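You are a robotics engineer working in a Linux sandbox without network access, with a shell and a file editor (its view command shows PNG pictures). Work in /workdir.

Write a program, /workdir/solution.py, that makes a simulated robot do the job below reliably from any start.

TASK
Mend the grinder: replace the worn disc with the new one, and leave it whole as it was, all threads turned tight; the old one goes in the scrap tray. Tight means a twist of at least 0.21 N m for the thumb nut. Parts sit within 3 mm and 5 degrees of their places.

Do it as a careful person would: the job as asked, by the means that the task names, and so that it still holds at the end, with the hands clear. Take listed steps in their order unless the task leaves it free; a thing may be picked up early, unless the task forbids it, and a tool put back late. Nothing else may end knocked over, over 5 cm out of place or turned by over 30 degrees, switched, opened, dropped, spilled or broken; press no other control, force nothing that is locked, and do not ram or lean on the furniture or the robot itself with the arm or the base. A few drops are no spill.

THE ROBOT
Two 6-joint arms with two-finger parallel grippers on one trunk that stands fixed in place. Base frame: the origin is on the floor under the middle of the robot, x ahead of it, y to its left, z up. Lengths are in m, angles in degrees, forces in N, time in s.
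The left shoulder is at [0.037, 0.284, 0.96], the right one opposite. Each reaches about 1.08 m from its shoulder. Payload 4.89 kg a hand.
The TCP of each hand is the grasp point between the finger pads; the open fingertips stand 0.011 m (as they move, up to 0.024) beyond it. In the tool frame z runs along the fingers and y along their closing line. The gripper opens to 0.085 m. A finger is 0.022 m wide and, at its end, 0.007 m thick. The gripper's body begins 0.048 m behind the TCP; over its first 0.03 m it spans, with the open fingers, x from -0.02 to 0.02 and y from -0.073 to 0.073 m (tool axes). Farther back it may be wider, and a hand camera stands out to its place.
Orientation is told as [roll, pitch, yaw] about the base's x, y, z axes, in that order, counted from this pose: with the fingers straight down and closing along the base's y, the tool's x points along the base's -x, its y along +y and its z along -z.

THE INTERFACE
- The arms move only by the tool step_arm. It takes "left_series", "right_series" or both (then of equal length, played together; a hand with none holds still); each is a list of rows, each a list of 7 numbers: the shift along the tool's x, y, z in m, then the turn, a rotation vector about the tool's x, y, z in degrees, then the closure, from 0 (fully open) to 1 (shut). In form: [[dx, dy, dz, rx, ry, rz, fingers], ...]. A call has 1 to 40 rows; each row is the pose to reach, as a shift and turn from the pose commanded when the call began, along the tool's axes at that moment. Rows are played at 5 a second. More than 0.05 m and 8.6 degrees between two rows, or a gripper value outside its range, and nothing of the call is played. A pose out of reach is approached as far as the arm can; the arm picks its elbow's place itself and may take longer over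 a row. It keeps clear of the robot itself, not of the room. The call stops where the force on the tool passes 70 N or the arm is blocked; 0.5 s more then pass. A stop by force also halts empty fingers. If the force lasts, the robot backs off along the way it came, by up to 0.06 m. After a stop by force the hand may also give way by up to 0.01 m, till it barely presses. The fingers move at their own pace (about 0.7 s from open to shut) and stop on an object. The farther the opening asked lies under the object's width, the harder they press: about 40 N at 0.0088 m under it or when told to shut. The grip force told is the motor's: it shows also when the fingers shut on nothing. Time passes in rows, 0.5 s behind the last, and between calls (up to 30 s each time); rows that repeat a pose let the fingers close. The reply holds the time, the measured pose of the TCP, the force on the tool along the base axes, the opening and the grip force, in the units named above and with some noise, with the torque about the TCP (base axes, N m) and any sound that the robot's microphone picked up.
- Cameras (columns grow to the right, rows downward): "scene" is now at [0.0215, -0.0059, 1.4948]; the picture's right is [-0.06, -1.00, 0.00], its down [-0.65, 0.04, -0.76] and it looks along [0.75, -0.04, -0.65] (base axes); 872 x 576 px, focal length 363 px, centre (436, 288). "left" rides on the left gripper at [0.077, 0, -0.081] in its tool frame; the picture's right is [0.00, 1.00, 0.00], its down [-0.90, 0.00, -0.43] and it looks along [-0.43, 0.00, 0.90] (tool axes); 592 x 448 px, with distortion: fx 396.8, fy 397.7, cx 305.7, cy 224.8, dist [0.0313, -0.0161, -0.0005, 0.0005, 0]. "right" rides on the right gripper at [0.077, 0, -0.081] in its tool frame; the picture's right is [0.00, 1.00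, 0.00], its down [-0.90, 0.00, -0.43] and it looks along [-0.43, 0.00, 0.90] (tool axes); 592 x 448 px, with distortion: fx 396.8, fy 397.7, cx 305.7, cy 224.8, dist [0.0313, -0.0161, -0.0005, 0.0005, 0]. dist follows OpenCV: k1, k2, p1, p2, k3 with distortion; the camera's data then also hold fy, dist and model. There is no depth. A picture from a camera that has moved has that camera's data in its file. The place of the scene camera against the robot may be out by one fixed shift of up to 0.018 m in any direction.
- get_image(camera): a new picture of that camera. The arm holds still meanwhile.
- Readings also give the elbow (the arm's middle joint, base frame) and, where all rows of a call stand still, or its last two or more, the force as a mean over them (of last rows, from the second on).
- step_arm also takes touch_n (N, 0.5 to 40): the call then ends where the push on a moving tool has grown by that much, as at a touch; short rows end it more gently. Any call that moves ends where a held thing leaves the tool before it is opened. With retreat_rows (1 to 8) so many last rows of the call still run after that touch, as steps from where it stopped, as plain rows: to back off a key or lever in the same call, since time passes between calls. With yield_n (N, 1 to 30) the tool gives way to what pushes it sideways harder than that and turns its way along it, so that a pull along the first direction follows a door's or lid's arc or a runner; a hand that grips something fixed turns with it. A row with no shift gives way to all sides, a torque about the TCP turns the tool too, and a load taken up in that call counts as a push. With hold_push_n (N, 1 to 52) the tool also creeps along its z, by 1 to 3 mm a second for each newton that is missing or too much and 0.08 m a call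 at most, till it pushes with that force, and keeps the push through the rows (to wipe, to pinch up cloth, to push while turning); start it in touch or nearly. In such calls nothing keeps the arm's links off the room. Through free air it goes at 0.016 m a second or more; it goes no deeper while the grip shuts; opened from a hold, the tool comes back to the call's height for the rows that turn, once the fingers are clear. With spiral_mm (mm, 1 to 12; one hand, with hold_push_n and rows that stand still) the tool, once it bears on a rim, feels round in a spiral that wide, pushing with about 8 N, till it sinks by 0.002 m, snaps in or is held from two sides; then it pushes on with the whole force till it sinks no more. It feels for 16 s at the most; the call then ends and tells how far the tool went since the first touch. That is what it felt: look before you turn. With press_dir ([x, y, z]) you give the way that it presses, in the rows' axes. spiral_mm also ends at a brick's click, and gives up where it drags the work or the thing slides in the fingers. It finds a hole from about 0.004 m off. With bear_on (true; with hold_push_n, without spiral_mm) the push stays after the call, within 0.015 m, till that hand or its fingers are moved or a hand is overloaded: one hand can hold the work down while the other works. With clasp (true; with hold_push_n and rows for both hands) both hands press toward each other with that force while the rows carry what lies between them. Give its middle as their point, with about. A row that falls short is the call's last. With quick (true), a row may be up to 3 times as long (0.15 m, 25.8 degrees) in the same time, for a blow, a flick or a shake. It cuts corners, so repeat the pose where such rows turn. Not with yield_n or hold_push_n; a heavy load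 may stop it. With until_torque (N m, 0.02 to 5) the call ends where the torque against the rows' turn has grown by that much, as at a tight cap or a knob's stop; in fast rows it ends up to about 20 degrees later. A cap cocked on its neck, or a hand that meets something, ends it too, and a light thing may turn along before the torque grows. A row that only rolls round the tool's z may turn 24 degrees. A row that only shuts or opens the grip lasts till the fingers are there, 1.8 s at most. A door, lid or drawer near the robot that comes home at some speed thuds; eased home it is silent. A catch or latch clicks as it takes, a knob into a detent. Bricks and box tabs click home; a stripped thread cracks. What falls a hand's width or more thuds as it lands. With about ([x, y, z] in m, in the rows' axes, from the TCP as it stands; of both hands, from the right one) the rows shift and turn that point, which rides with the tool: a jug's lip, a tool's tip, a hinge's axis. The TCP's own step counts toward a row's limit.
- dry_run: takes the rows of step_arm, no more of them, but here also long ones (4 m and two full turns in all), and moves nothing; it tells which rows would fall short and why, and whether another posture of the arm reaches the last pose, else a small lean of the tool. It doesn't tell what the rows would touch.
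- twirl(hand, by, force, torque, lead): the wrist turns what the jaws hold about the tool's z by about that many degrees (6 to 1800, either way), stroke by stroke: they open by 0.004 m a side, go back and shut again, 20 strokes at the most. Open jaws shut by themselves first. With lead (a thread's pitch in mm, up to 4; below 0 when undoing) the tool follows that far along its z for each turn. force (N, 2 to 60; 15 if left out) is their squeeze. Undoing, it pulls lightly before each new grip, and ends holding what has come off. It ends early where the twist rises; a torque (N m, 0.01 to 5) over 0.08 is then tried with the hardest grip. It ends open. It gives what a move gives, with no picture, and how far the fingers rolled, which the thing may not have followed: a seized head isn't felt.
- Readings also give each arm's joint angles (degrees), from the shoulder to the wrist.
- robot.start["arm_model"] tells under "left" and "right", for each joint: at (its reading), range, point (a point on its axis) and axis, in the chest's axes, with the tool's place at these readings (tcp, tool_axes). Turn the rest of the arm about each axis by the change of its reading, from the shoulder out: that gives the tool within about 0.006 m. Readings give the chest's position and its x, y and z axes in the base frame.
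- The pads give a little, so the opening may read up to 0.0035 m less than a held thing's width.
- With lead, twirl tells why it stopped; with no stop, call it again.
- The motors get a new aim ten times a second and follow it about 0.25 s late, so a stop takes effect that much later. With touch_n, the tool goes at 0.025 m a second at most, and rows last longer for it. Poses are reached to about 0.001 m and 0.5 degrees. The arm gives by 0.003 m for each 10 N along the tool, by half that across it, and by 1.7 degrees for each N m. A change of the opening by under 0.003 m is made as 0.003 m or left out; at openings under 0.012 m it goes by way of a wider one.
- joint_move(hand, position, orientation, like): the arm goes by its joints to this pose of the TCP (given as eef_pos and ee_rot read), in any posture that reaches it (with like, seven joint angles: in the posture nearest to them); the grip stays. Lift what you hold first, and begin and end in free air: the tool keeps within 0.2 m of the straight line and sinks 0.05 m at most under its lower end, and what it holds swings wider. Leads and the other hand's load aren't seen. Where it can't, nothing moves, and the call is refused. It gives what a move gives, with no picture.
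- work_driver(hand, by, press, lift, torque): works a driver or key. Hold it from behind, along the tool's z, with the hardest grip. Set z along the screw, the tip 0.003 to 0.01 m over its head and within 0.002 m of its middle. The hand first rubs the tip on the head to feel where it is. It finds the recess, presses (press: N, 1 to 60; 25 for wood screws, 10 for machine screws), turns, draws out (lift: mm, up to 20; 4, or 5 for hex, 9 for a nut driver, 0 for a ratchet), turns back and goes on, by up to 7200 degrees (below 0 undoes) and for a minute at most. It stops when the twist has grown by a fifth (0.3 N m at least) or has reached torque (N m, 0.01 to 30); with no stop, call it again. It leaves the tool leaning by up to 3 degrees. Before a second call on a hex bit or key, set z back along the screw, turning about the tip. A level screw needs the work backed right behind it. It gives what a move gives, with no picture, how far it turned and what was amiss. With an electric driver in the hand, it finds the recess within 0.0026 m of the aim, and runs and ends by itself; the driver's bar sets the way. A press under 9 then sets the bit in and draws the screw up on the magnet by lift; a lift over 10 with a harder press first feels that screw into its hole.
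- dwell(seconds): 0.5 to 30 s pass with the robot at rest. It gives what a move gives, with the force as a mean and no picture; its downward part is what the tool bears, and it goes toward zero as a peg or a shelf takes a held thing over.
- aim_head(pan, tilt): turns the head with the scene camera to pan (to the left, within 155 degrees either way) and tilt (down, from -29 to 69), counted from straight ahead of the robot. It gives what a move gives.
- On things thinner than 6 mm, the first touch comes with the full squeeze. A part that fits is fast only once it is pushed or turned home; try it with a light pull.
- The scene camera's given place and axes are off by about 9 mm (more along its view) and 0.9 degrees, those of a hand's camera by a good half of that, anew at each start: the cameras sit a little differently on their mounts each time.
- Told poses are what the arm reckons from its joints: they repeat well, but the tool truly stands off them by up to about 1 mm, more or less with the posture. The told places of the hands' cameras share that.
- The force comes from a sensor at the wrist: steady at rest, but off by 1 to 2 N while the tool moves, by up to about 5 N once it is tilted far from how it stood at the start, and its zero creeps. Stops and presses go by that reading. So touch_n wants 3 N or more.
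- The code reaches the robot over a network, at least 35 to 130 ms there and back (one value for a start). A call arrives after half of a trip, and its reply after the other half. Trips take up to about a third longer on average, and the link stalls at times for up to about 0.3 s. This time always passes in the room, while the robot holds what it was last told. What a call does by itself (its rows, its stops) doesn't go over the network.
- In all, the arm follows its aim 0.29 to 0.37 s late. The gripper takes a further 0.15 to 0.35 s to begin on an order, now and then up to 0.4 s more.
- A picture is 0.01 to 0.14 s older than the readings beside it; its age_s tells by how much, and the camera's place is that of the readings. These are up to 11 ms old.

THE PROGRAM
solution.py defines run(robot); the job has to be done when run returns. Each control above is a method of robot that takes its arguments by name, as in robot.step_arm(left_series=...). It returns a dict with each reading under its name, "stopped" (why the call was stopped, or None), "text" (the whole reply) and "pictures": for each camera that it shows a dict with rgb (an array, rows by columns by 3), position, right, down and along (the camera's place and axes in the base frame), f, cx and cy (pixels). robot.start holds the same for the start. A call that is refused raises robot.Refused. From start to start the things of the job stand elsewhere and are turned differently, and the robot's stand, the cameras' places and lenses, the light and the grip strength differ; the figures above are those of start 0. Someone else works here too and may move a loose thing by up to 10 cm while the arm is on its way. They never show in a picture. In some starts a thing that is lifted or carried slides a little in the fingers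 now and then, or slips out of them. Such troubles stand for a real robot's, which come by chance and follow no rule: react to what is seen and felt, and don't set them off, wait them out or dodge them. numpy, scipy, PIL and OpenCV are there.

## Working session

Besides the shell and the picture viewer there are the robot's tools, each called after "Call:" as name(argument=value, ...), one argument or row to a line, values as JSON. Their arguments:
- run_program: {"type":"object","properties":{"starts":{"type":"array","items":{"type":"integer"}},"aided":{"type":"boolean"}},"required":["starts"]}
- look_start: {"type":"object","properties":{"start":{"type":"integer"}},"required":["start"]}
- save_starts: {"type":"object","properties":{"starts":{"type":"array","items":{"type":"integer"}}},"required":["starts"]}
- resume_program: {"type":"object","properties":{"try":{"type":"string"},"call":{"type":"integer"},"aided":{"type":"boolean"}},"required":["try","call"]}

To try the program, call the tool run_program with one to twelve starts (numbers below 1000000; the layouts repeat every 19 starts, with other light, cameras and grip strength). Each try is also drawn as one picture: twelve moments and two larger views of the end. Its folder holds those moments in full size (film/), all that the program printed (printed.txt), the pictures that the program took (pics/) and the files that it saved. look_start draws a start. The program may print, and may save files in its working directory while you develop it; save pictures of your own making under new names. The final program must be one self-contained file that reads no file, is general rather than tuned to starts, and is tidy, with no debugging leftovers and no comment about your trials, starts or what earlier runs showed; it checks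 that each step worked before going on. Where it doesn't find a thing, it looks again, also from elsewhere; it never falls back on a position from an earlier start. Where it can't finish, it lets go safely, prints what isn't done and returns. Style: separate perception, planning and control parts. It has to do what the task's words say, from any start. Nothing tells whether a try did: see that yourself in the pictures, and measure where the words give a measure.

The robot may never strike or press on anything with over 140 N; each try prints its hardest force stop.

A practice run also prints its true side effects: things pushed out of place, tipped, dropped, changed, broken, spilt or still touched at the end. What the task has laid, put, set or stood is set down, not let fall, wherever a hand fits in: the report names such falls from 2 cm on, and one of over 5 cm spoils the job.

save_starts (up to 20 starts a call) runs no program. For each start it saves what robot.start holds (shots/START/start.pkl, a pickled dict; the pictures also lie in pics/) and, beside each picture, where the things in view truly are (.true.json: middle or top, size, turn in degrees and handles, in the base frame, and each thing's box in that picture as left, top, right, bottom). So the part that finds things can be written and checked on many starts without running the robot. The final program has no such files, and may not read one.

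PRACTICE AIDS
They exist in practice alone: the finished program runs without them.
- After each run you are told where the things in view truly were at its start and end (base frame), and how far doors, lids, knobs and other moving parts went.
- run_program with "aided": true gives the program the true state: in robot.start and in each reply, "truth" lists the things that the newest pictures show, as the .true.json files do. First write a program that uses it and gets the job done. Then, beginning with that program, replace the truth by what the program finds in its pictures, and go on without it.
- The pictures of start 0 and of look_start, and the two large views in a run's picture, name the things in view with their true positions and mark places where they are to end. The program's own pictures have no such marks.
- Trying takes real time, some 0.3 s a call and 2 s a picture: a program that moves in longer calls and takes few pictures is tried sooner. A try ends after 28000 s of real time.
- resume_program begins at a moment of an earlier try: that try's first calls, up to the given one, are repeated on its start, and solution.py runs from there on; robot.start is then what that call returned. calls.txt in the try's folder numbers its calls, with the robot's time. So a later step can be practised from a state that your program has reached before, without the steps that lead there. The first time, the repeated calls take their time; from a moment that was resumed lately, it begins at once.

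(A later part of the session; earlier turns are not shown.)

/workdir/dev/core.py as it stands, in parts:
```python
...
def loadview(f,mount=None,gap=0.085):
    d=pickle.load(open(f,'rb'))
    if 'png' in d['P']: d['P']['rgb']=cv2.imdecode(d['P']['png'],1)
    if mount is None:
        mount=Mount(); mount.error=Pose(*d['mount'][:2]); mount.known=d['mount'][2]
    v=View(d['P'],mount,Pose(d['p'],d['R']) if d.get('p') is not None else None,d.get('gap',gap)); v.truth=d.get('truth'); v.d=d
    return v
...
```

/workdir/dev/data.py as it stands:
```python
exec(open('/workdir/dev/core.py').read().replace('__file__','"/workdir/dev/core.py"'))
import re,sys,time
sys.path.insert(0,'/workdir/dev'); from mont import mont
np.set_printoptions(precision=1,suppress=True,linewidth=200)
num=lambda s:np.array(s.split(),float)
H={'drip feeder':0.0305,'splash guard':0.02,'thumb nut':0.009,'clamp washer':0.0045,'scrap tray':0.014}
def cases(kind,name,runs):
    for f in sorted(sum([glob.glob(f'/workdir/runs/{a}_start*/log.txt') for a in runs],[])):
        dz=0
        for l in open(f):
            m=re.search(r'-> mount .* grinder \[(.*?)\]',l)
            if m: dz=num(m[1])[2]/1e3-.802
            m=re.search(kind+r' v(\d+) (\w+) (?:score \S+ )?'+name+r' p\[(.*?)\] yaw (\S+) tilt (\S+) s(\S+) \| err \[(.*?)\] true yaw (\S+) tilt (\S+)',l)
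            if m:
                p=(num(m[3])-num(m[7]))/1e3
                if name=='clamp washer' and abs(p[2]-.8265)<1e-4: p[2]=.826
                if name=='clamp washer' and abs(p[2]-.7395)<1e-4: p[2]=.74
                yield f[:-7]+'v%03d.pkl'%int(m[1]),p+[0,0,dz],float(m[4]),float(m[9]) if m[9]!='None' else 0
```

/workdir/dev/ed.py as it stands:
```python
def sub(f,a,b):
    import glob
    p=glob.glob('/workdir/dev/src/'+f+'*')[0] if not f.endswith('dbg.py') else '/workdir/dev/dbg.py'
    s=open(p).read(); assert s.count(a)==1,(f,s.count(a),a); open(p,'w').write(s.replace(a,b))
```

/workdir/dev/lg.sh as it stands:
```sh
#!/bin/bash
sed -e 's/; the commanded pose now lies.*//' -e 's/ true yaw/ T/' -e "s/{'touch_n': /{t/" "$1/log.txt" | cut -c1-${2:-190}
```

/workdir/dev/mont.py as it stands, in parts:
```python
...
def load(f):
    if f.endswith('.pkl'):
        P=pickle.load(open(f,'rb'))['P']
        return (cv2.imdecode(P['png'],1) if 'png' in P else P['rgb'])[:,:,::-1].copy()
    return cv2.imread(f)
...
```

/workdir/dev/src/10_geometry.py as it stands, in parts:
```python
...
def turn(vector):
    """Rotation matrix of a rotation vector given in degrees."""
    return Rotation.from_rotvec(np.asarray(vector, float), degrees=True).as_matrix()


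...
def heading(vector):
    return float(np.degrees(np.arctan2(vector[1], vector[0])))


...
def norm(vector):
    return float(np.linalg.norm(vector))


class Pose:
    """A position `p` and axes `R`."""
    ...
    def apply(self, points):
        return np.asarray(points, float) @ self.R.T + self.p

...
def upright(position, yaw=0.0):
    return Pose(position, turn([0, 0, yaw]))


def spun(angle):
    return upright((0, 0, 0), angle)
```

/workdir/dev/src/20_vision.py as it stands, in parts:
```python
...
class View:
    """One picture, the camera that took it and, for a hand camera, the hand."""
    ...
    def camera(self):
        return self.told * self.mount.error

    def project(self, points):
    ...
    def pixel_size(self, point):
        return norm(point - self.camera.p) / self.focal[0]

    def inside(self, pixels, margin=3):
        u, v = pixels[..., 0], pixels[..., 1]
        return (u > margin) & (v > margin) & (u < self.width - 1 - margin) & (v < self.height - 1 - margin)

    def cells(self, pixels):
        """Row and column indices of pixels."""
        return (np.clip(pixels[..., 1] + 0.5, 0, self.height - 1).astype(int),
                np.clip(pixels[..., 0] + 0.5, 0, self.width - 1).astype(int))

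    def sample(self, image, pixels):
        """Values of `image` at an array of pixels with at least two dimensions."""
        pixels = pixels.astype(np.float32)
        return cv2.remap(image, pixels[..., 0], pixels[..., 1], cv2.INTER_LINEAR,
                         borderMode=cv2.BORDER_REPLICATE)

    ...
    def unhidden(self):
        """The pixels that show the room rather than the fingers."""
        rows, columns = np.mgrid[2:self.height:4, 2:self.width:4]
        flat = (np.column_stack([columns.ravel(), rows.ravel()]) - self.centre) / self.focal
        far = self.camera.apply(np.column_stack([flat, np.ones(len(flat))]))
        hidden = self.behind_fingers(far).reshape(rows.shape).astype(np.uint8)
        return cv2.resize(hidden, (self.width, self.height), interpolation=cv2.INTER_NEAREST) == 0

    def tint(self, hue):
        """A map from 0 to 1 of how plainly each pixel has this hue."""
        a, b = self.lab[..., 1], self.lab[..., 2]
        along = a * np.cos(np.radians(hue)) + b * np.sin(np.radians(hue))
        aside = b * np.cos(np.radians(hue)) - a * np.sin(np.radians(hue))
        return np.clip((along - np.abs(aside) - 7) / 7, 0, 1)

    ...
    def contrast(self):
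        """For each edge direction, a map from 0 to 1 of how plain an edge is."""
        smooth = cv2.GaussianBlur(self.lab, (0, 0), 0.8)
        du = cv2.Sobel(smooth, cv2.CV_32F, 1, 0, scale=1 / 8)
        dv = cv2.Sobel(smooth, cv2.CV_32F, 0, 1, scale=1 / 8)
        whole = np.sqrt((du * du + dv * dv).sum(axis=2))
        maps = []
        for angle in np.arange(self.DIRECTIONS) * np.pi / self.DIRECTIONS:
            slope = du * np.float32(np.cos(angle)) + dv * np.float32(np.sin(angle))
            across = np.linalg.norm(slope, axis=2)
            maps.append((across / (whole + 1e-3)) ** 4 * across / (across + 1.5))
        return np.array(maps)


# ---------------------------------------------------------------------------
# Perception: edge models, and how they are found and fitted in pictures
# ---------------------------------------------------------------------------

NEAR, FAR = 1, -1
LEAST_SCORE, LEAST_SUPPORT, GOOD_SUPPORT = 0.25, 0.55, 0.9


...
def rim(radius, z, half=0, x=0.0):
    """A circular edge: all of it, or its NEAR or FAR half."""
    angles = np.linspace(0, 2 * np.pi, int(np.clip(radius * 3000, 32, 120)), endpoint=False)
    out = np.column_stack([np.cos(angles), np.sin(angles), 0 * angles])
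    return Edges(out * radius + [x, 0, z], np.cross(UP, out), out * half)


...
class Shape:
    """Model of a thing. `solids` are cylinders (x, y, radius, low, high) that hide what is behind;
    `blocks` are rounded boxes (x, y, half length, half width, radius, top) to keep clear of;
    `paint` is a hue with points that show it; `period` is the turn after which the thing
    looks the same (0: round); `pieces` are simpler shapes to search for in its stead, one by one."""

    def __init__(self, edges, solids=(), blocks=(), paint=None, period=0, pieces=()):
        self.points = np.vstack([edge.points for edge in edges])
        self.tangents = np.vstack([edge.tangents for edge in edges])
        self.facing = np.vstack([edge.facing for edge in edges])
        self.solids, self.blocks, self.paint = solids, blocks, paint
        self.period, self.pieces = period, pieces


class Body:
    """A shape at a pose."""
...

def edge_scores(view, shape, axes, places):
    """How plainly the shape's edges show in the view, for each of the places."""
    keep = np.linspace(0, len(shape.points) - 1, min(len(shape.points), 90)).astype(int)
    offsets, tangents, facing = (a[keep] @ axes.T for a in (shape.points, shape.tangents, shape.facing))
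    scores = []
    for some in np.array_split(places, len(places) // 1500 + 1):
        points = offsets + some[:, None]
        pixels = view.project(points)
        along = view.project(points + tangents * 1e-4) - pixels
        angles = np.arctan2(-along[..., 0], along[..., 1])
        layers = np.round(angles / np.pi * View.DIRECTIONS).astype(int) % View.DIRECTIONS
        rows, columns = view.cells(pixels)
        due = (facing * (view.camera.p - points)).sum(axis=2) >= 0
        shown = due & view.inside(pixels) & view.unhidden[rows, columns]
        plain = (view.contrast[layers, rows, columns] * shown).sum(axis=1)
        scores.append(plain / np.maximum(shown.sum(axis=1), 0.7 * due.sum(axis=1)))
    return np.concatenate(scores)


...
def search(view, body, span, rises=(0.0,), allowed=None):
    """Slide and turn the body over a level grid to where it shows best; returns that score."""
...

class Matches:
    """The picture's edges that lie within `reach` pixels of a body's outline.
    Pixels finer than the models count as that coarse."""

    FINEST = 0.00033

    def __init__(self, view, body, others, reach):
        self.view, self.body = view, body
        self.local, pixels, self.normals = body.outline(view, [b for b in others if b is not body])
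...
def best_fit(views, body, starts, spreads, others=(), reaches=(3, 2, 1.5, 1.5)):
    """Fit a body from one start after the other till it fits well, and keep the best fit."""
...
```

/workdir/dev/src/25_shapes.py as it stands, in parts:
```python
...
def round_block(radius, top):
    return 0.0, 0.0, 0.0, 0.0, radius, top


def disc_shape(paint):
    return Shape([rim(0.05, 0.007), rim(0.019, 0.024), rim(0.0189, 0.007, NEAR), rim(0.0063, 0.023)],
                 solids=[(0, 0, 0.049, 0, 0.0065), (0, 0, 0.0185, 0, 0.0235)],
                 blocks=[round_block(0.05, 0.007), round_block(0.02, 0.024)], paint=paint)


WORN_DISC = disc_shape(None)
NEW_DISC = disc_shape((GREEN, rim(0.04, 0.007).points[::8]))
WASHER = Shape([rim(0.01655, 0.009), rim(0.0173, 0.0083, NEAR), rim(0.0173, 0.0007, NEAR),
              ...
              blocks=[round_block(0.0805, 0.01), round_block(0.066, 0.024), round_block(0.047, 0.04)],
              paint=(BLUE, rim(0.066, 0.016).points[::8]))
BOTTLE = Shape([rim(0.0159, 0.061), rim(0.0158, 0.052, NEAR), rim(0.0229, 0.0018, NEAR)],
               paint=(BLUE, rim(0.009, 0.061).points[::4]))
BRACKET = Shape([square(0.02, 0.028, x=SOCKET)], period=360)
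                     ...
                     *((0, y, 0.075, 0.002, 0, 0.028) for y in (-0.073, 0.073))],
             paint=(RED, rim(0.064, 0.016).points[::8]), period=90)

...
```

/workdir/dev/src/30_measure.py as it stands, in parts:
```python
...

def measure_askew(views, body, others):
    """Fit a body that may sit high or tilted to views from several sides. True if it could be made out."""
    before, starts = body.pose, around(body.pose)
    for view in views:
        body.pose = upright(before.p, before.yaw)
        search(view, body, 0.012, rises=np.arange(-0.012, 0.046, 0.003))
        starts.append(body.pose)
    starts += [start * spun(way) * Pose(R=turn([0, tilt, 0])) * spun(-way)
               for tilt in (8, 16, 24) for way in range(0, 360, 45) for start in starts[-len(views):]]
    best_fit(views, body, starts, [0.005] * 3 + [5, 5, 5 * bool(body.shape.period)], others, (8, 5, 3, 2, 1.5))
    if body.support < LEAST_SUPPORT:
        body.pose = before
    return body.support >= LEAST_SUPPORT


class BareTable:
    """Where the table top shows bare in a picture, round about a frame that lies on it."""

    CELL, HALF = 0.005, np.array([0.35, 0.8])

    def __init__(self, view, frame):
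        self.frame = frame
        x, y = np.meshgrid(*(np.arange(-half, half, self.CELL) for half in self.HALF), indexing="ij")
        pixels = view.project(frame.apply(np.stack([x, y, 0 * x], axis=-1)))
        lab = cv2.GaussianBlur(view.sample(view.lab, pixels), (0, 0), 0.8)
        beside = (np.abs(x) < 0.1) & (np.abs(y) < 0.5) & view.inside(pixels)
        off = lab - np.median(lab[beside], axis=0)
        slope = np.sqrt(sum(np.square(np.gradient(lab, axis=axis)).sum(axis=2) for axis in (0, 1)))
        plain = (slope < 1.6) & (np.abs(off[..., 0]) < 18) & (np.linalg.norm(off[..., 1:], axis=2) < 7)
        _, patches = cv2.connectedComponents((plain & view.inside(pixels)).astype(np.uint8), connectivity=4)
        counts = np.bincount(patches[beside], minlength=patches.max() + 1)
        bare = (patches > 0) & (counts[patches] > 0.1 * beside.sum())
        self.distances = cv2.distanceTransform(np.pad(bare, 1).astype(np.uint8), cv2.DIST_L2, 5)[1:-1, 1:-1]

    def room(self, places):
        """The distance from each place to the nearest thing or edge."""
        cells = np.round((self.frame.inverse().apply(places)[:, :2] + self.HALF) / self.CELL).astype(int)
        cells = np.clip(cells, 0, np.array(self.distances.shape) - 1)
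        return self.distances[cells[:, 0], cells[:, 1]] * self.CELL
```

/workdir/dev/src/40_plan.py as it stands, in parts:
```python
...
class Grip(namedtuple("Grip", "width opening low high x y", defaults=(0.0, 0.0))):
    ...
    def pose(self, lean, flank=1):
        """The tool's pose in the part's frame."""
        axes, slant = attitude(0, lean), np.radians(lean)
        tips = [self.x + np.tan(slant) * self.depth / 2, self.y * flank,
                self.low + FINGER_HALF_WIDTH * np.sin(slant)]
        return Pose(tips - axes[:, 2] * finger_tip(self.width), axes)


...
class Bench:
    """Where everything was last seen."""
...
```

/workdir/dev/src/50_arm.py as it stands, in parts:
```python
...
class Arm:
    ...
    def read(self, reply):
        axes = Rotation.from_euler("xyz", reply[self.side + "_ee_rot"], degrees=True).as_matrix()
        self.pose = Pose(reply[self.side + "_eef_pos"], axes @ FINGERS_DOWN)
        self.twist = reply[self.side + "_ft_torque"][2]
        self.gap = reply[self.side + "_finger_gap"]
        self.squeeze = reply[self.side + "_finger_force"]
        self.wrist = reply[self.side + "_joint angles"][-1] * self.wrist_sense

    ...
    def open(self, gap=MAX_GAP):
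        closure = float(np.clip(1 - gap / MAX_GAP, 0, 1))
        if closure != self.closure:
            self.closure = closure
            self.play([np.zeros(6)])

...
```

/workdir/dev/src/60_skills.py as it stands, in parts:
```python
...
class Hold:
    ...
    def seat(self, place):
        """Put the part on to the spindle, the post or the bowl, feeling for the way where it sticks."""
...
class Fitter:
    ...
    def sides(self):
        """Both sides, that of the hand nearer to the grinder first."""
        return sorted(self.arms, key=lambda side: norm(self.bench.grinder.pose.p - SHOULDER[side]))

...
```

```bash
cd /workdir; f(){ dev/lg.sh runs/026_start$1 165 | grep -v "TRUTH\|twist\|free_hand" | awk -v a=$2 '$1>=a' | head -$3; echo; }; f 1 120 22; f 6 190 18; f 5 159 8; f 16 1313 14
```

```text
 120.8 #63 INJECT splash guard row 6 of 30 [855.6 237.  863.7]
 122.3 #64   MISHAP in park the splash guard isn't in the fingers
 133.3 #72 park splash guard
 133.3 #72 choose splash guard 
 140.5 #74   detect v25 False score 0.25 splash guard p[855.6 237.6 863.5] yaw -0.0 tilt 0.3 s0.00 | err [ 2.6 20.5 74.5] T -86.0 tilt 20 0.1s
 143.6 #76   detect v26 False score 0.31 splash guard p[855.6 237.6 863.5] yaw -0.0 tilt 0.3 s0.26 | err [ 2.6 20.5 74.5] T -86.0 tilt 20 0.2s
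 154.1 #82   askew v27 False splash guard p[855.6 237.6 863.5] yaw -0.0 tilt 0.3 s0.17 | err [ 2.6 20.5 74.5] T -86.0 tilt 20 3 4.5s
 154.1 #82 hunt splash guard
 161.5 #84   detect v30 False score 0.32 splash guard p[853.1 228.8 790.4] yaw -0.0 tilt 0.0 s0.41 | err [ 0.1 11.8  1.4] T -86.0 tilt 20 0.1s
 341.4 #133   askew v48 False splash guard p[853.1 228.8 790.4] yaw -0.0 tilt 0.0 s0.32 | err [ 0.1 11.8  1.4] T -86.0 tilt 20 3 3.9s
 355.6 #139   askew v51 False splash guard p[845.1 208.6 809.4] yaw -0.0 tilt 0.0 s0.39 | err [-7.9 -8.4 20.4] T -86.0 tilt 20 3 4.1s
 370.0 #145   askew v54 False splash guard p[820.2  75.5 853.4] yaw -0.0 tilt 0.0 s0.29 | err [ -32.8 -141.5   64.4] T -86.0 tilt 20 3 3.5s
 393.0 #150   askew v57 False splash guard p[1093.  -223.5  740.4] yaw -0.0 tilt 0.0 s0.24 | err [ 240.  -440.5  -48.6] T -86.0 tilt 20 2 1.9s

 190.3 #98 INJECT splash guard row 0 of 24 [796.9  18.5 920.1]
 192.0 #99   MISHAP in park the splash guard isn't in the fingers
 204.3 #107 park splash guard
 204.3 #107 choose splash guard 
 212.6 #109   detect v37 False score 0.58 splash guard p[799.8  -0.5 801.7] yaw 0.2 tilt 0.0 s0.55 | err [ -9.2 -23.5  -6.3] T -100.0 tilt 1 0.1s
 215.7 #111   detect v38 False score 0.62 splash guard p[799.8  -0.5 801.7] yaw 0.2 tilt 0.0 s0.44 | err [ -9.2 -23.5  -6.3] T -100.0 tilt 1 0.2s
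 226.3 #117   askew v39 False splash guard p[799.8  -0.5 801.7] yaw 0.2 tilt 0.0 s0.30 | err [ -9.2 -23.5  -6.3] T -100.0 tilt 1 3 4.5s
 226.3 #117 hunt splash guard
 491.4 #184   askew v63 False splash guard p[789.1  -0.5 852.7] yaw 0.2 tilt 0.0 s0.31 | err [-19.9 -23.5  44.7] T -100.0 tilt 1 3 4.1s
 519.1 #191   askew v66 False splash guard p[777.4  31.9 852.7] yaw 0.2 tilt 0.0 s0.32 | err [-31.6   8.9  44.7] T -100.0 tilt 1 3 4.0s
 533.5 #197   askew v69 False splash guard p[740.9  79.3 808.7] yaw 0.2 tilt 0.0 s0.16 | err [-68.1  56.3   0.7] T -100.0 tilt 1 3 4.2s
 560.2 #204   askew v72 False splash guard p[1054.2 -426.6  739.7] yaw 0.2 tilt 0.0 s0.21 | err [ 245.2 -449.6  -68.3] T -100.0 tilt 1 3 3.6s

 159.6 #77 INJECT splash guard row 26 of 29 [ 710.4 -490.3  784.9]
 161.1 #78   MISHAP in park the splash guard isn't in the fingers
 169.8 #86 park splash guard
 169.8 #86 choose splash guard 
 174.3 #88   detect v30 False score 0.35 splash guard p[ 710.5 -490.7  785.2] yaw 0.0 tilt 0.1 s0.23 | err [ 3.5  4.4 45.2] T -94.0 tilt 0 0.2s
 177.4 #90   detect v31 False score 0.36 splash guard p[ 710.5 -490.7  785.2] yaw 0.0 tilt 0.1 s0.24 | err [ 3.5  4.4 45.2] T -94.0 tilt 0 0.2s
 187.9 #96   askew v32 False splash guard p[ 710.5 -490.7  785.2] yaw 0.0 tilt 0.1 s0.24 | err [ 3.5  4.4 45.2] T -94.0 tilt 0 3 4.7s
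 187.9 #96 hunt splash guard

1313.8 #632 INJECT splash guard row 21 of 28 [800.7  37.7 920.8]
1315.7 #633   MISHAP in seat the splash guard isn't in the fingers
1315.7 #633   MISHAP in mount the splash guard isn't in the fingers
1328.0 #641 mount splash guard
1328.0 #641 choose splash guard 
1336.2 #643   detect v183 False score 0.00 splash guard p[800.4  37.8 920.9] yaw 0.1 tilt 0.0 s0.00 0.0s
1339.2 #645   detect v184 False score 0.00 splash guard p[800.4  37.8 920.9] yaw 0.1 tilt 0.0 s0.00 0.0s
1349.6 #651   askew v185 False splash guard p[800.4  37.8 920.9] yaw 0.1 tilt 0.0 s0.21 3 3.4s
1349.6 #651 hunt splash guard
1394.2 #663   detect v192 False score 0.29 splash guard p[832.9 285.3 739.8] yaw 0.1 tilt 0.0 s0.24 0.1s
1449.8 #675   detect v196 False score 0.32 splash guard p[845.3 285.4 739.8] yaw 0.1 tilt 0.0 s0.34 0.1s
1474.8 #681   detect v198 False score 0.28 splash guard p[835.4 290.3 739.8] yaw 0.1 tilt 0.0 s0.21 0.1s
1520.0 #693   detect v202 False score 0.27 splash guard p[834.  292.7 739.8] yaw 0.1 tilt 0.0 s0.26 0.1s
1599.4 #717   askew v209 False splash guard p[845.3 285.4 739.8] yaw 0.1 tilt 0.0 s0.47 3 4.7s
```

```bash
cd /workdir; cat dev/core.py | head -50; cat dev/mont.py; python3 - <<'E'
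import pickle,cv2,numpy as np,glob
def im(r,n):
    d=pickle.load(open(f'runs/026_start{r}/v{n:03d}.pkl','rb')); a=cv2.imdecode(d['P']['png'],1)[...,::-1]
    a=cv2.resize(a,(444,336),interpolation=cv2.INTER_AREA).copy(); cv2.putText(a,f'{r}/v{n}',(5,20),0,0.7,(0,255,255),2); return a
L=[im(0,83),im(1,30),im(6,42),im(9,27),im(11,27),im(15,84),im(16,188),im(16,192),im(12,83)]
cv2.imwrite('/tmp/m.png',np.vstack([np.hstack(L[i:i+3]) for i in (0,3,6)]))
E
```

```text
import os,glob
_d=os.path.dirname(os.path.abspath(__file__))
for _f in sorted(glob.glob(_d+'/src/*.py')): exec(compile(open(_f).read(),_f,'exec'))
import pickle
def loadview(f,mount=None,gap=0.085):
    d=pickle.load(open(f,'rb'))
    if 'png' in d['P']: d['P']['rgb']=cv2.imdecode(d['P']['png'],1)
    if mount is None:
        mount=Mount(); mount.error=Pose(*d['mount'][:2]); mount.known=d['mount'][2]
    v=View(d['P'],mount,Pose(d['p'],d['R']) if d.get('p') is not None else None,d.get('gap',gap)); v.truth=d.get('truth'); v.d=d
    return v
def draw(view,bodies,s=2,others=(),crop=None,flip=True):
    im=cv2.resize(view.rgb[:,:,::-1],None,fx=s,fy=s,interpolation=cv2.INTER_CUBIC)
    allp=[]
    for b in bodies:
        m=Matches(view,b,[*bodies,*others],1.5)
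        if not len(m.local): continue
        px=view.project(b.pose.apply(m.local)); e=m.errors(); allp.append(px)
        for p,w,ee in zip(px,m.weights,e):
            c=(0,255,0) if (w>0.2 and abs(ee)<1) else (0,0,255)
            cv2.circle(im,tuple(np.round(((p+0.5)*s-0.5)*16).astype(int)),16,c,-1,cv2.LINE_AA,4)
    if crop and allp:
        c=(np.vstack(allp).min(0)+np.vstack(allp).max(0))/2*s
        im=cv2.getRectSubPix(im,(crop,crop),(float(round(c[0]))+.5,float(round(c[1]))+.5))
    return im[::-1,::-1].copy() if flip else im
import sys,cv2,numpy as np,pickle
def load(f):
    if f.endswith('.pkl'):
        P=pickle.load(open(f,'rb'))['P']
        return (cv2.imdecode(P['png'],1) if 'png' in P else P['rgb'])[:,:,::-1].copy()
    return cv2.imread(f)
def mont(ims,cols,s=1.0):
    h,w=ims[0].shape[:2]
    ims=[cv2.resize(i,(int(w*s),int(h*s)),interpolation=cv2.INTER_CUBIC if s>1 else cv2.INTER_AREA) for i in ims]
    while len(ims)%cols: ims.append(np.zeros_like(ims[0]))
    return np.vstack([np.hstack(ims[k:k+cols]) for k in range(0,len(ims),cols)])
if __name__=='__main__':
    out,cols,s=sys.argv[1],int(sys.argv[2]),float(sys.argv[3])
    cv2.imwrite(out,mont([load(f)[::-1,::-1].copy() if ('scene' not in f and 'film' not in f) else load(f) for f in sys.argv[4:]],cols,s))
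```

View /tmp/m.png

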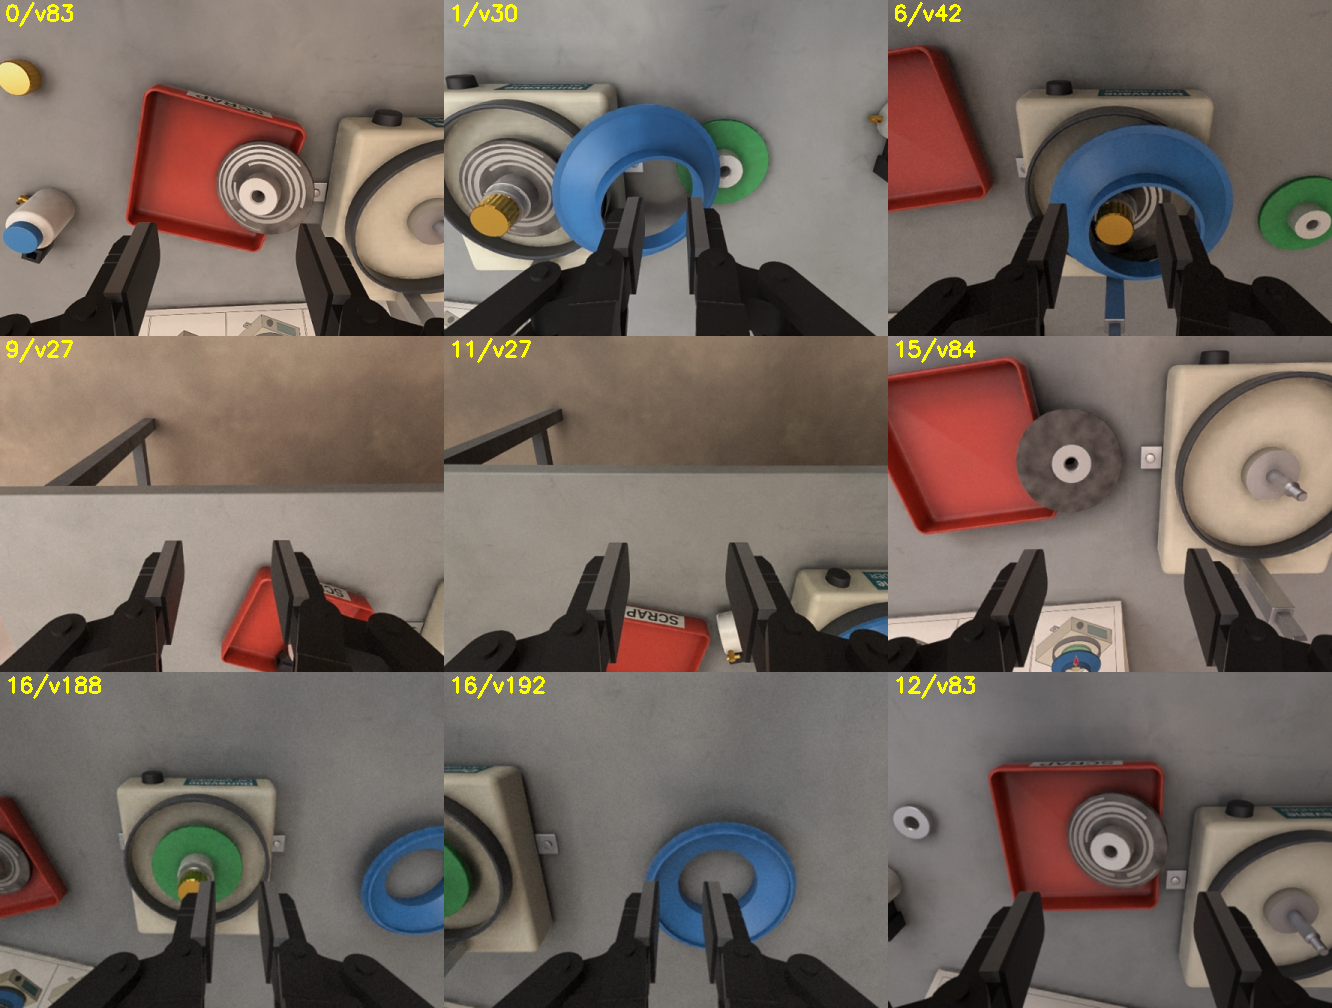

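```bash
cd /workdir; cat dev/data.py; cat > /tmp/c1.py <<'E'
import sys; sys.path.insert(0,'/workdir/dev')
exec(open('/workdir/dev/core.py').read().replace("os.path.dirname(os.path.abspath(__file__))","'/workdir/dev'"))
import re,random
random.seed(1)
for name,pts in (('worn disc',rim(0.04,0.007).points[::8]),('new disc',rim(0.04,0.007).points[::8]),('thumb nut',rim(0.009,0.018).points[::4]),('clamp washer',rim(0.012,0.009).points[::4])):
    C=[]
    for r in sorted(glob.glob('runs/02[1246]_*')):
        for l in open(r+'/log.txt'):
            m=re.search(r'detect v(\d+) True score \S+ '+name+r' p\[(.*?)\]',l)
            if m: C.append((r,int(m.group(1)),np.array(m.group(2).split(),float)/1e3))
    out=[]
    for r,n,p in random.sample(C,70):
        v=loadview(f'{r}/v{n:03d}.pkl'); px=v.project(pts+p); c=v.cells(px); ok=v.inside(px)&v.unhidden[c]
        lab=v.lab[c][ok]; m=np.median(lab,axis=0); out.append([m[0],np.hypot(m[1],m[2]),heading(m[1:])])
    print(name,np.round(np.percentile(out,[0,5,50,95,100],axis=0).T).tolist())
E
python3 /tmp/c1.py
```

```text
exec(open('/workdir/dev/core.py').read().replace('__file__','"/workdir/dev/core.py"'))
import re,sys,time
sys.path.insert(0,'/workdir/dev'); from mont import mont
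np.set_printoptions(precision=1,suppress=True,linewidth=200)
num=lambda s:np.array(s.split(),float)
H={'drip feeder':0.0305,'splash guard':0.02,'thumb nut':0.009,'clamp washer':0.0045,'scrap tray':0.014}
def cases(kind,name,runs):
    for f in sorted(sum([glob.glob(f'/workdir/runs/{a}_start*/log.txt') for a in runs],[])):
        dz=0
        for l in open(f):
            m=re.search(r'-> mount .* grinder \[(.*?)\]',l)
            if m: dz=num(m[1])[2]/1e3-.802
            m=re.search(kind+r' v(\d+) (\w+) (?:score \S+ )?'+name+r' p\[(.*?)\] yaw (\S+) tilt (\S+) s(\S+) \| err \[(.*?)\] true yaw (\S+) tilt (\S+)',l)
            if m:
                p=(num(m[3])-num(m[7]))/1e3
                if name=='clamp washer' and abs(p[2]-.8265)<1e-4: p[2]=.826
                if name=='clamp washer' and abs(p[2]-.7395)<1e-4: p[2]=.74
                yield f[:-7]+'v%03d.pkl'%int(m[1]),p+[0,0,dz],float(m[4]),float(m[9]) if m[9]!='None' else 0
worn disc [[29.0, 33.0, 50.0, 63.0, 66.0], [1.0, 5.0, 10.0, 36.0, 38.0], [44.0, 52.0, 65.0, 146.0, 147.0]]
new disc [[35.0, 38.0, 45.0, 56.0, 59.0], [30.0, 33.0, 36.0, 44.0, 46.0], [140.0, 142.0, 144.0, 147.0, 148.0]]
thumb nut [[10.0, 31.0, 52.0, 62.0, 75.0], [2.0, 12.0, 48.0, 53.0, 59.0], [34.0, 70.0, 74.0, 84.0, 129.0]]
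clamp washer [[34.0, 42.0, 51.0, 61.0, 79.0], [1.0, 4.0, 7.0, 12.0, 13.0], [-55.0, 27.0, 53.0, 70.0, 72.0]]
```

```bash
cd /workdir; f(){ dev/lg.sh runs/026_start$1 150 | grep -v "TRUTH\|twist\|free_hand" | awk -v a=$2 -v b=$3 '$1>=a && $1<=b' | grep -v "False score"| head -$4; echo; }; f 15 515 1160 26;  f 7 1211 1300 14; f 16 137 330 12
```

```text
 515.7 #257 INJECT worn disc row 5 of 16 [ 794.2 -182.3  842.7]
 517.6 #258   MISHAP in scrap the worn disc isn't in the fingers
 529.3 #266 scrap worn disc
 542.1 #270   detect v80 True score 0.52 scrap tray p[ 789.9 -317.7  739.8] yaw 7.7 tilt 0.1 s0.58 | err [-1.1  8.3 -0.2] T -82.0 tilt 0 4.8s
 550.0 #272   detect v81 True score 0.67 scrap tray p[ 791.1 -325.6  739.9] yaw 7.8 tilt 0.2 s0.71 | err [ 0.   0.3 -0.1] T -82.0 tilt 0 4.3s
 550.0 #272 choose worn disc 
 571.2 #282   askew v84 False worn disc p[ 794.5 -182.4  843.3] yaw -0.0 tilt 0.2 s0.18 | err [-4.6 44.6 98.3] T 88.0 tilt 164 3 3.8s
 571.2 #282 hunt worn disc
 793.7 #335   askew v105 True worn disc p[822.3 213.4 739.6] yaw -0.0 tilt 0.2 s0.99 | err [ 23.3 440.4  -5.4] T 88.0 tilt 164 3 1.7s
 813.2 #339   detect v108 True score 0.81 worn disc p[821.9 213.6 739.8] yaw -0.0 tilt 0.2 s0.97 | err [ 22.8 440.6  -5.2] T 88.0 tilt 164 0.2s
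 831.4 #343   detect v109 True score 0.81 worn disc p[822.2 213.4 739.7] yaw -0.0 tilt 0.2 s0.99 | err [ 23.2 440.4  -5.3] T 88.0 tilt 164 0.2s
 831.4 #343   -> None
 831.4 #343 park worn disc
 831.4 #343 choose worn disc 
 833.7 #345   detect v110 True score 0.81 worn disc p[822.1 213.2 739.7] yaw -0.0 tilt 0.2 s0.99 | err [ 23.  440.2  -5.3] T 88.0 tilt 164 0.2s
 833.7 #345   -> left lean 0 yaw -30 goal [689.7 249.8 739.7] yaw -0
 840.5 #349   detect v111 True score 0.77 worn disc p[821.9 213.6 739.9] yaw -0.0 tilt 0.2 s0.96 | err [ 22.9 440.6  -5.1] T 88.0 tilt 164 0.1s
 845.0 #352   held v112 True worn disc p[822.1 214.4 739.9] yaw 0.2 tilt 0.3 s0.97 | err [ 23.  441.4  -5.1] T 88.0 tilt 164 change [-0.7  0.4 -0.1] [
 850.0 #355   held v113 True worn disc p[690.2 249.8 784.5] yaw 0.2 tilt 0.1 s0.95 | err [-108.8  476.8   39.5] T 88.0 tilt 164 change [-0.  0.  0.] [
 851.6 #356 lower [689.7 249.8 739.7]
 855.7 #357    . left [691.  249.5 772.6] gap 0.0391 F [0.6, -0.4, 0.0] {t4.0} row 17 (left hand): touch
 855.7 #357   -> high 0.1
 860.3 #361   detect v114 True score 0.82 worn disc p[690.6 249.7 739.6] yaw 0.1 tilt 0.0 s0.98 | err [-108.4  476.7   -5.4] T 88.0 tilt 164 0.2s
 860.3 #361 choose worn disc 
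 877.3 #365   detect v115 True score 0.80 worn disc p[690.7 250.  739.7] yaw 0.1 tilt 0.0 s0.98 | err [-108.3  477.    -5.3] T 88.0 tilt 164 0.2s
 877.3 #365   -> right lean 5 yaw 0 goal [ 791.1 -325.6  743.9] yaw 0

1211.0 #634 INJECT drip feeder row 2 of 28 [ 760.8 -494.3  785.1]
1212.7 #635   MISHAP in seat the drip feeder isn't in the fingers
1212.7 #635   MISHAP in mount the drip feeder isn't in the fingers
1223.2 #643 mount drip feeder
1223.2 #643 choose drip feeder 
1242.0 #653   askew v176 False drip feeder p[ 761.9 -494.5  784.6] yaw -0.2 tilt 0.9 s0.31 | err [-27.   -0.2  44.4] T -84.0 tilt 0 3 2.6s
1242.0 #653 hunt drip feeder
1247.8 #655   detect v179 True score 0.73 drip feeder p[ 789.2 -496.5  739.6] yaw 6.0 tilt 0.1 s0.91 | err [ 1.1 -0.4 -0.9] T -84.0 tilt 0 0.1s
1251.2 #657   detect v180 True score 0.75 drip feeder p[ 788.6 -496.2  739.6] yaw 5.9 tilt 0.2 s0.95 | err [ 0.5 -0.1 -0.8] T -84.0 tilt 0 0.2s
1253.2 #659   detect v181 True score 0.74 drip feeder p[ 788.7 -496.3  739.6] yaw 5.9 tilt 0.2 s0.95 | err [ 0.5 -0.1 -0.8] T -84.0 tilt 0 0.2s
1253.2 #659   -> right lean 5 yaw 6 goal [ 846.7 -100.2  859.7] yaw -0
1257.6 #661    . right [ 839.6 -491.   824.1] gap 0.0401 F [-1.1, -0.2, 2.4] {t4.0} row 6 (right hand): touch
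1257.6 #661   MISHAP in mount the right hand met something on its way down
1264.8 #666 mount drip feeder

 137.9 #66 INJECT splash guard row 12 of 27 [801.6 259.5 800.4]
 139.7 #67   MISHAP in park the splash guard isn't in the fingers
 150.4 #75 park splash guard
 150.4 #75 choose splash guard 
 170.7 #85   askew v28 False splash guard p[800.6 257.7 801.6] yaw -0.2 tilt 0.4 s0.24 | err [-21.5  41.8  52.6] T -88.0 tilt 7 3 4.2s
 170.7 #85 hunt splash guard
 188.0 #91   detect v33 True score 0.58 splash guard p[825.4 214.6 741.3] yaw -0.2 tilt 0.0 s0.60 | err [ 3.4 -1.4 -7.7] T -88.0 tilt 7 0.1s
 228.0 #105   detect v40 True score 0.38 splash guard p[825.9 217.5 741.1] yaw -0.2 tilt 0.0 s0.59 | err [ 3.9  1.5 -7.9] T -88.0 tilt 7 0.1s
```

```bash
cd /workdir; cp -r dev/src dev/src_025; python3 - <<'E'
import sys; sys.path.insert(0,'dev')
from ed import sub
sub('20','''            maps.append((across / (whole + 1e-3)) ** 4 * across / (across + 1.5))
        return np.array(maps)
''','''            maps.append((across / (whole + 1e-3)) ** 4 * across / (across + 1.5))
        return np.array(maps)

    def lenient_contrast(self, slack):
        """The same maps, in which an edge still counts about `slack` pixels away."""
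        disc = cv2.getStructuringElement(cv2.MORPH_ELLIPSE, (2 * round(0.7 * slack) + 1,) * 2)
        return np.array([cv2.GaussianBlur(cv2.dilate(layer, disc), (0, 0), 0.5 * slack) for layer in self.contrast])
''')
sub('20','''LEAST_SCORE, LEAST_SUPPORT, GOOD_SUPPORT = 0.25, 0.55, 0.9
''','''LEAST_SCORE, LEAST_SHARE = 0.25, 0.35
LEAST_SUPPORT, FAIR_SUPPORT, GOOD_SUPPORT = 0.55, 0.68, 0.9

Paint = namedtuple("Paint", "hue points wanted", defaults=(True,))
''')
sub('20','''`paint` is a hue with points that show it; `period`''','''`paint` is a hue with points that show it, or must not; `period`''')
s=open('dev/src/20_vision.py').read()
a=s.index('def edge_scores('); b=s.index('class Matches:')
s=s[:a]+'''def batches(axes, places):
    """Many poses (places with their own axes, or with the same for all) in portions, the axes transposed."""
    across = np.broadcast_to(np.swapaxes(axes, -1, -2), (len(places), 3, 3))
    for first in range(0, len(places), 1500):
        yield across[first:first + 1500], places[first:first + 1500, None]


def edge_scores(view, contrast, shape, axes, places, most=90):
    """How plainly the shape's edges show in the view, for each of many poses."""
    keep = np.linspace(0, len(shape.points) - 1, min(len(shape.points), most)).astype(int)
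    scores = []
    for across, some in batches(axes, places):
        offsets, tangents, facing = (a[keep] @ across for a in (shape.points, shape.tangents, shape.facing))
        points = offsets + some
        pixels = view.project(points)
        along = view.project(points + tangents * 1e-4) - pixels
        angles = np.arctan2(-along[..., 0], along[..., 1])
        layers = np.round(angles / np.pi * View.DIRECTIONS).astype(int) % View.DIRECTIONS
        rows, columns = view.cells(pixels)
        due = (facing * (view.camera.p - points)).sum(axis=2) >= 0
        shown = due & view.inside(pixels) & view.unhidden[rows, columns]
        plain = (contrast[layers, rows, columns] * shown).sum(axis=1)
        scores.append(plain / np.maximum(shown.sum(axis=1), 0.7 * due.sum(axis=1)))
    return np.concatenate(scores)


def well_painted(views, shape, axes, places):
    """At which of many poses the shape would have the right colour."""
    if shape.paint is None or not len(places):
        return np.ones(len(places), bool)
    hue, points, wanted = shape.paint
    total = np.zeros(len(places))
    for view in views:
        right, shares = view.tint(hue) if wanted else 1 - view.tint(hue), []
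        for across, some in batches(axes, places):
            pixels = view.project(points @ across + some)
            cells = view.cells(pixels)
            shown = view.inside(pixels) & view.unhidden[cells]
            shares.append((right[cells] * shown).sum(axis=1) / np.maximum(shown.sum(axis=1), len(points) / 2))
        total += np.concatenate(shares) / len(views)
    return total > max(LEAST_SHARE, total.max() - 0.35)


def search(view, body, span, rises=(0.0,), allowed=None):
    """Slide and turn the body over a level grid to where it shows best; returns that score."""
    shape, start = body.shape, body.pose
    if shape.pieces:
        first, second = (Body(piece, start) for piece in shape.pieces)
        score = search(view, first, span, rises, allowed)
        second.pose = first.pose
        score = min(score, search(view, second, 0.002))
        body.pose = second.pose
        return score
    step = 1.5 * view.pixel_size(start.p)
    ticks = np.arange(-np.ceil(span / step), np.ceil(span / step) + 1) * step
    places = start.p + np.stack(np.meshgrid(ticks, ticks, rises), axis=-1).reshape(-1, 3)
    places = places[view.inside(view.project(places), margin=-20)]
    if allowed is not None:
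        places = places[allowed(places)]
    places = places[well_painted([view], shape, start.R, places)]
    if not len(places):
        return 0.0
    notch = np.degrees(step / np.linalg.norm(shape.points[:, :2], axis=1).max()) * 1.5
    best = 0.0
    for angle in np.arange(-shape.period / 2, shape.period / 2, notch) if shape.period else [0.0]:
        axes = start.R @ turn([0, 0, angle])
        scores = edge_scores(view, view.contrast, shape, axes, places)
        if scores.max() > best:
            best, body.pose = float(scores.max()), Pose(places[scores.argmax()], axes)
    return best


def sift(views, shape, start, spans, steepest=45.0):
    """The poses, level or tilted and within `spans` of `start`, at which a round shape shows best in all views.
    Scattered poses are scored leniently; the best are varied and scored more strictly, round by round."""
    chance = np.random.default_rng(0)
    middle = UP * shape.points[:, 2].mean()
    per_metre = np.degrees(1 / np.linalg.norm(shape.points - middle, axis=1).mean())
    ranges, units = np.r_[spans, steepest, steepest], np.array([1, 1, 1, per_metre, per_metre])
    trials = chance.uniform(-ranges, ranges, (int(np.prod(1 + ranges / units / 0.0045)) + 5000, 5))
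    for slack, survivors in ((0.004, 1000), (0.0025, 300), (0.0015, 100), (0.001, 40)):
        axes = turn(np.pad(trials[:, 3:], ((0, 0), (0, 1)))) @ spun(start.yaw).R
        places = start.p + middle + trials[:, :3] - axes @ middle
        fine = well_painted(views, shape, axes, places)
        if not fine.any():
            return []
        axes, places = axes[fine], places[fine]
        scores = sum(edge_scores(view, view.lenient_contrast(slack / view.pixel_size(start.p)), shape,
                                 axes, places, most=round(0.15 / slack)) for view in views)
        best = np.argsort(-scores)[:survivors]
        trials = np.repeat(trials[fine][best], 20, axis=0)
        trials += chance.normal(0, 0.5 * slack * units, trials.shape)
    return [Pose(places[index], axes[index]) for index in best[::5]]


'''+s[b:]
open('dev/src/20_vision.py','w').write(s)
sub('25','''def disc_shape(paint):''','''def disc_shape(green):''')
sub('25','''                 blocks=[round_block(0.05, 0.007), round_block(0.02, 0.024)], paint=paint)


WORN_DISC = disc_shape(None)
NEW_DISC = disc_shape((GREEN, rim(0.04, 0.007).points[::8]))''','''                 blocks=[round_block(0.05, 0.007), round_block(0.02, 0.024)],
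                 paint=Paint(GREEN, rim(0.04, 0.007).points[::8], wanted=green))


WORN_DISC, NEW_DISC = disc_shape(green=False), disc_shape(green=True)''')
sub('25','paint=(BLUE, rim(0.066','paint=Paint(BLUE, rim(0.066')
sub('25','paint=(BLUE, rim(0.009','paint=Paint(BLUE, rim(0.009')
sub('25','paint=(RED,','paint=Paint(RED,')
s=open('dev/src/30_measure.py').read()
a=s.index('def measure_askew('); b=s.index('class BareTable:')
s=s[:a]+'''def measure_askew(views, body, others, spans):
    """Find a body that may lie high or tilted in views from several sides. True if it could be made out."""
    before, shape = body.pose, body.shape
    starts = sift(views, shape.pieces[0] if shape.pieces else shape, before, spans)
    if shape.pieces:
        ends = [Body(shape.pieces[1], start) for start, _ in zip(starts, views)]
        starts = [end.pose for end, view in zip(ends, views) if search(view, end, 0.002)]
    body.support = 0.0
    if starts:
        best_fit(views, body, starts, [0.005] * 3 + [5, 5, 5 * bool(shape.period)], others, (5, 3, 2, 1.5))
    if body.support < LEAST_SUPPORT:
        body.pose = before
    return body.support >= LEAST_SUPPORT


'''+s[b:]
open('dev/src/30_measure.py','w').write(s)
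E
cat > /tmp/s1.py <<'E'
exec(open('/workdir/dev/data.py').read())
b=Bench(); P={p.name:p for p in (b.worn,b.new,b.washer,b.nut,b.guard,b.feeder)}
def test(run,ns,name,centre,spans,mark=None):
    vs=[loadview(f'runs/{run}/v{n:03d}.pkl') for n in ns]
    p=P[name]; p.pose=upright(np.array(centre)/1e3); t=time.time()
    r=measure_askew(vs,p,[],spans)
    T=[x for v in vs for x in v.truth if x['name']==name]
    c=p.pose.apply([0.0195,-0.005,0.0305] if name=='drip feeder' else [0,0,H.get(name,0.012)])
    print(run,ns,name,r,'s%.2f'%p.support,'tilt %.1f'%p.pose.tilt,T and ((c-T[0]['centre'])*1e3,T[0].get('tilt')),'%.1fs'%(time.time()-t),flush=True)
    return vs,p
if __name__=='__main__':
  W=(0.13,0.13,0.06); N=(0.025,)*3
  test('026_start0',(80,81,82),'worn disc',(777,-191,790),W)
  test('026_start0',(83,84,85),'worn disc',(777,-191,790),W)
  test('026_start0',(80,81,82),'worn disc',(777,-165,768),N)
  test('026_start12',(80,81,82),'worn disc',(754,-210,790),W)
  test('026_start12',(83,84,85),'worn disc',(754,-210,790),W)
  test('026_start1',(27,28,29),'splash guard',(855,237,790),W)
  test('026_start1',(48,49,50),'splash guard',(853,228,790),N)
  test('026_start6',(39,40,41),'splash guard',(800,0,790),W)
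  test('026_start6',(39,40,41),'splash guard',(800,0,801),N)
  test('024_start5',(132,133,134),'splash guard',(722,-392,768),N)
  test('026_start0',(101,102,103),'worn disc',(752,191,763),N)
  test('026_start15',(84,85,86),'worn disc',(794,-182,790),W)
  test('026_start16',(209,210,211),'splash guard',(845,285,790),W)
E
python3 /tmp/s1.py
```

```text
026_start0 (80, 81, 82) worn disc True s0.96 tilt 21.1 (array([-0.2, -0.3, -0.2]), 21) 13.6s
026_start0 (83, 84, 85) worn disc True s0.95 tilt 21.4 (array([-0.2, -0.3,  0.4]), 21) 10.3s
026_start0 (80, 81, 82) worn disc True s0.96 tilt 21.1 (array([-0.1, -0.3, -0.2]), 21) 1.8s
026_start12 (80, 81, 82) worn disc True s0.93 tilt 15.8 (array([-0.2,  0.1, -0.3]), 16) 14.1s
026_start12 (83, 84, 85) worn disc True s0.94 tilt 16.2 (array([-0.4,  0.1,  0.7]), 16) 11.1s
026_start1 (27, 28, 29) splash guard True s0.88 tilt 20.3 (array([ 0.1, -0.6, -0.3]), 20) 8.0s
026_start1 (48, 49, 50) splash guard True s0.88 tilt 20.4 (array([ 0.1, -0.5,  0.3]), 20) 2.0s
026_start6 (39, 40, 41) splash guard True s0.93 tilt 0.8 (array([-0.6,  0.1,  0.2]), 1) 8.9s
026_start6 (39, 40, 41) splash guard True s0.93 tilt 0.8 (array([-0.6,  0.1,  0.2]), 1) 1.8s
024_start5 (132, 133, 134) splash guard True s0.96 tilt 12.0 (array([ 1.6, -0.5,  1.3]), 12) 1.8s
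026_start0 (101, 102, 103) worn disc False s0.26 tilt 0.0 (array([-32., 351.,   2.]), 21) 1.7s
026_start15 (84, 85, 86) worn disc True s0.56 tilt 17.8 (array([-1. ,  3.1, 11.9]), 164) 15.1s
026_start16 (209, 210, 211) splash guard False s0.32 tilt 0.0 [] 8.7s
```

```bash
cd /workdir; cat > /tmp/s2.py <<'E'
exec(open('/workdir/dev/data.py').read())
from multiprocessing import Pool
cv2.setNumThreads(1)
def one(a):
    name,f,p,yaw,tilt=a
    b=Bench(); P={p.name:p for p in (b.worn,b.new,b.washer,b.nut,b.guard,b.feeder)}; part=P[name]
    n=int(f[-7:-4]); vs=[loadview(f[:-7]+'%03d.pkl'%k) for k in (n,n+1,n+2)]
    b.grinder.pose=upright(p-part.seat.p); part.pose=upright(p+[0.001,-0.001,0.002],yaw); t=time.time()
    r=measure_askew(vs,part,[b.grinder],(0.025,0.025,0.03))
    return name,f[14:],r,part.support,(part.pose.p-p)*1e3,part.pose.tilt,time.time()-t
A=[(n,*c) for n in ('new disc','clamp washer','thumb nut','splash guard','drip feeder') for c in cases('askew',n,['024','026']) if c[1][2]>0.8 and abs(c[1][0]-0.85)<0.055 and abs(c[1][1])<0.11 and c[3]<3]
print(len(A),os.cpu_count())
R=Pool(os.cpu_count()).map(one,A)
for n in dict.fromkeys(r[0] for r in R):
    S=[r for r in R if r[0]==n]
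    print(n,len(S),'ok',sum(r[2] for r in S),'supp',np.round(sorted(r[3] for r in S)[:4],2).tolist(),'err',np.sort([norm(r[4]) for r in S])[-4:],'tilt',np.sort([r[5] for r in S])[-4:],'t %.1f'%np.mean([r[6] for r in S]))
    for r in S:
        if not r[2] or norm(r[4])>2.5: print('   ',r)
E
OMP_NUM_THREADS=1 python3 /tmp/s2.py
```

```text
87 2
new disc 16 ok 16 supp [0.91, 0.91, 0.92, 0.92] err [0.7 0.8 0.8 1.2] tilt [0.2 0.2 0.3 0.4] t 1.6
clamp washer 16 ok 16 supp [0.73, 0.74, 0.74, 0.75] err [1.2 1.4 1.4 1.5] tilt [1.  1.  1.2 1.3] t 1.6
thumb nut 20 ok 20 supp [0.74, 0.74, 0.75, 0.76] err [1.2 1.3 1.3 1.4] tilt [0.8 4.2 4.4 5. ] t 1.5
splash guard 20 ok 19 supp [0.0, 0.92, 0.92, 0.92] err [1.1 1.2 1.7 2.4] tilt [0.8 0.9 0.9 0.9] t 1.7
    ('splash guard', '026_start6/v072.pkl', False, 0.0, array([ 1., -1.,  2.]), 0.0, 0.18071866035461426)
drip feeder 15 ok 15 supp [0.88, 0.88, 0.91, 0.93] err [0.8 0.8 1.  1.2] tilt [2.2 2.2 2.2 2.3] t 1.6
```

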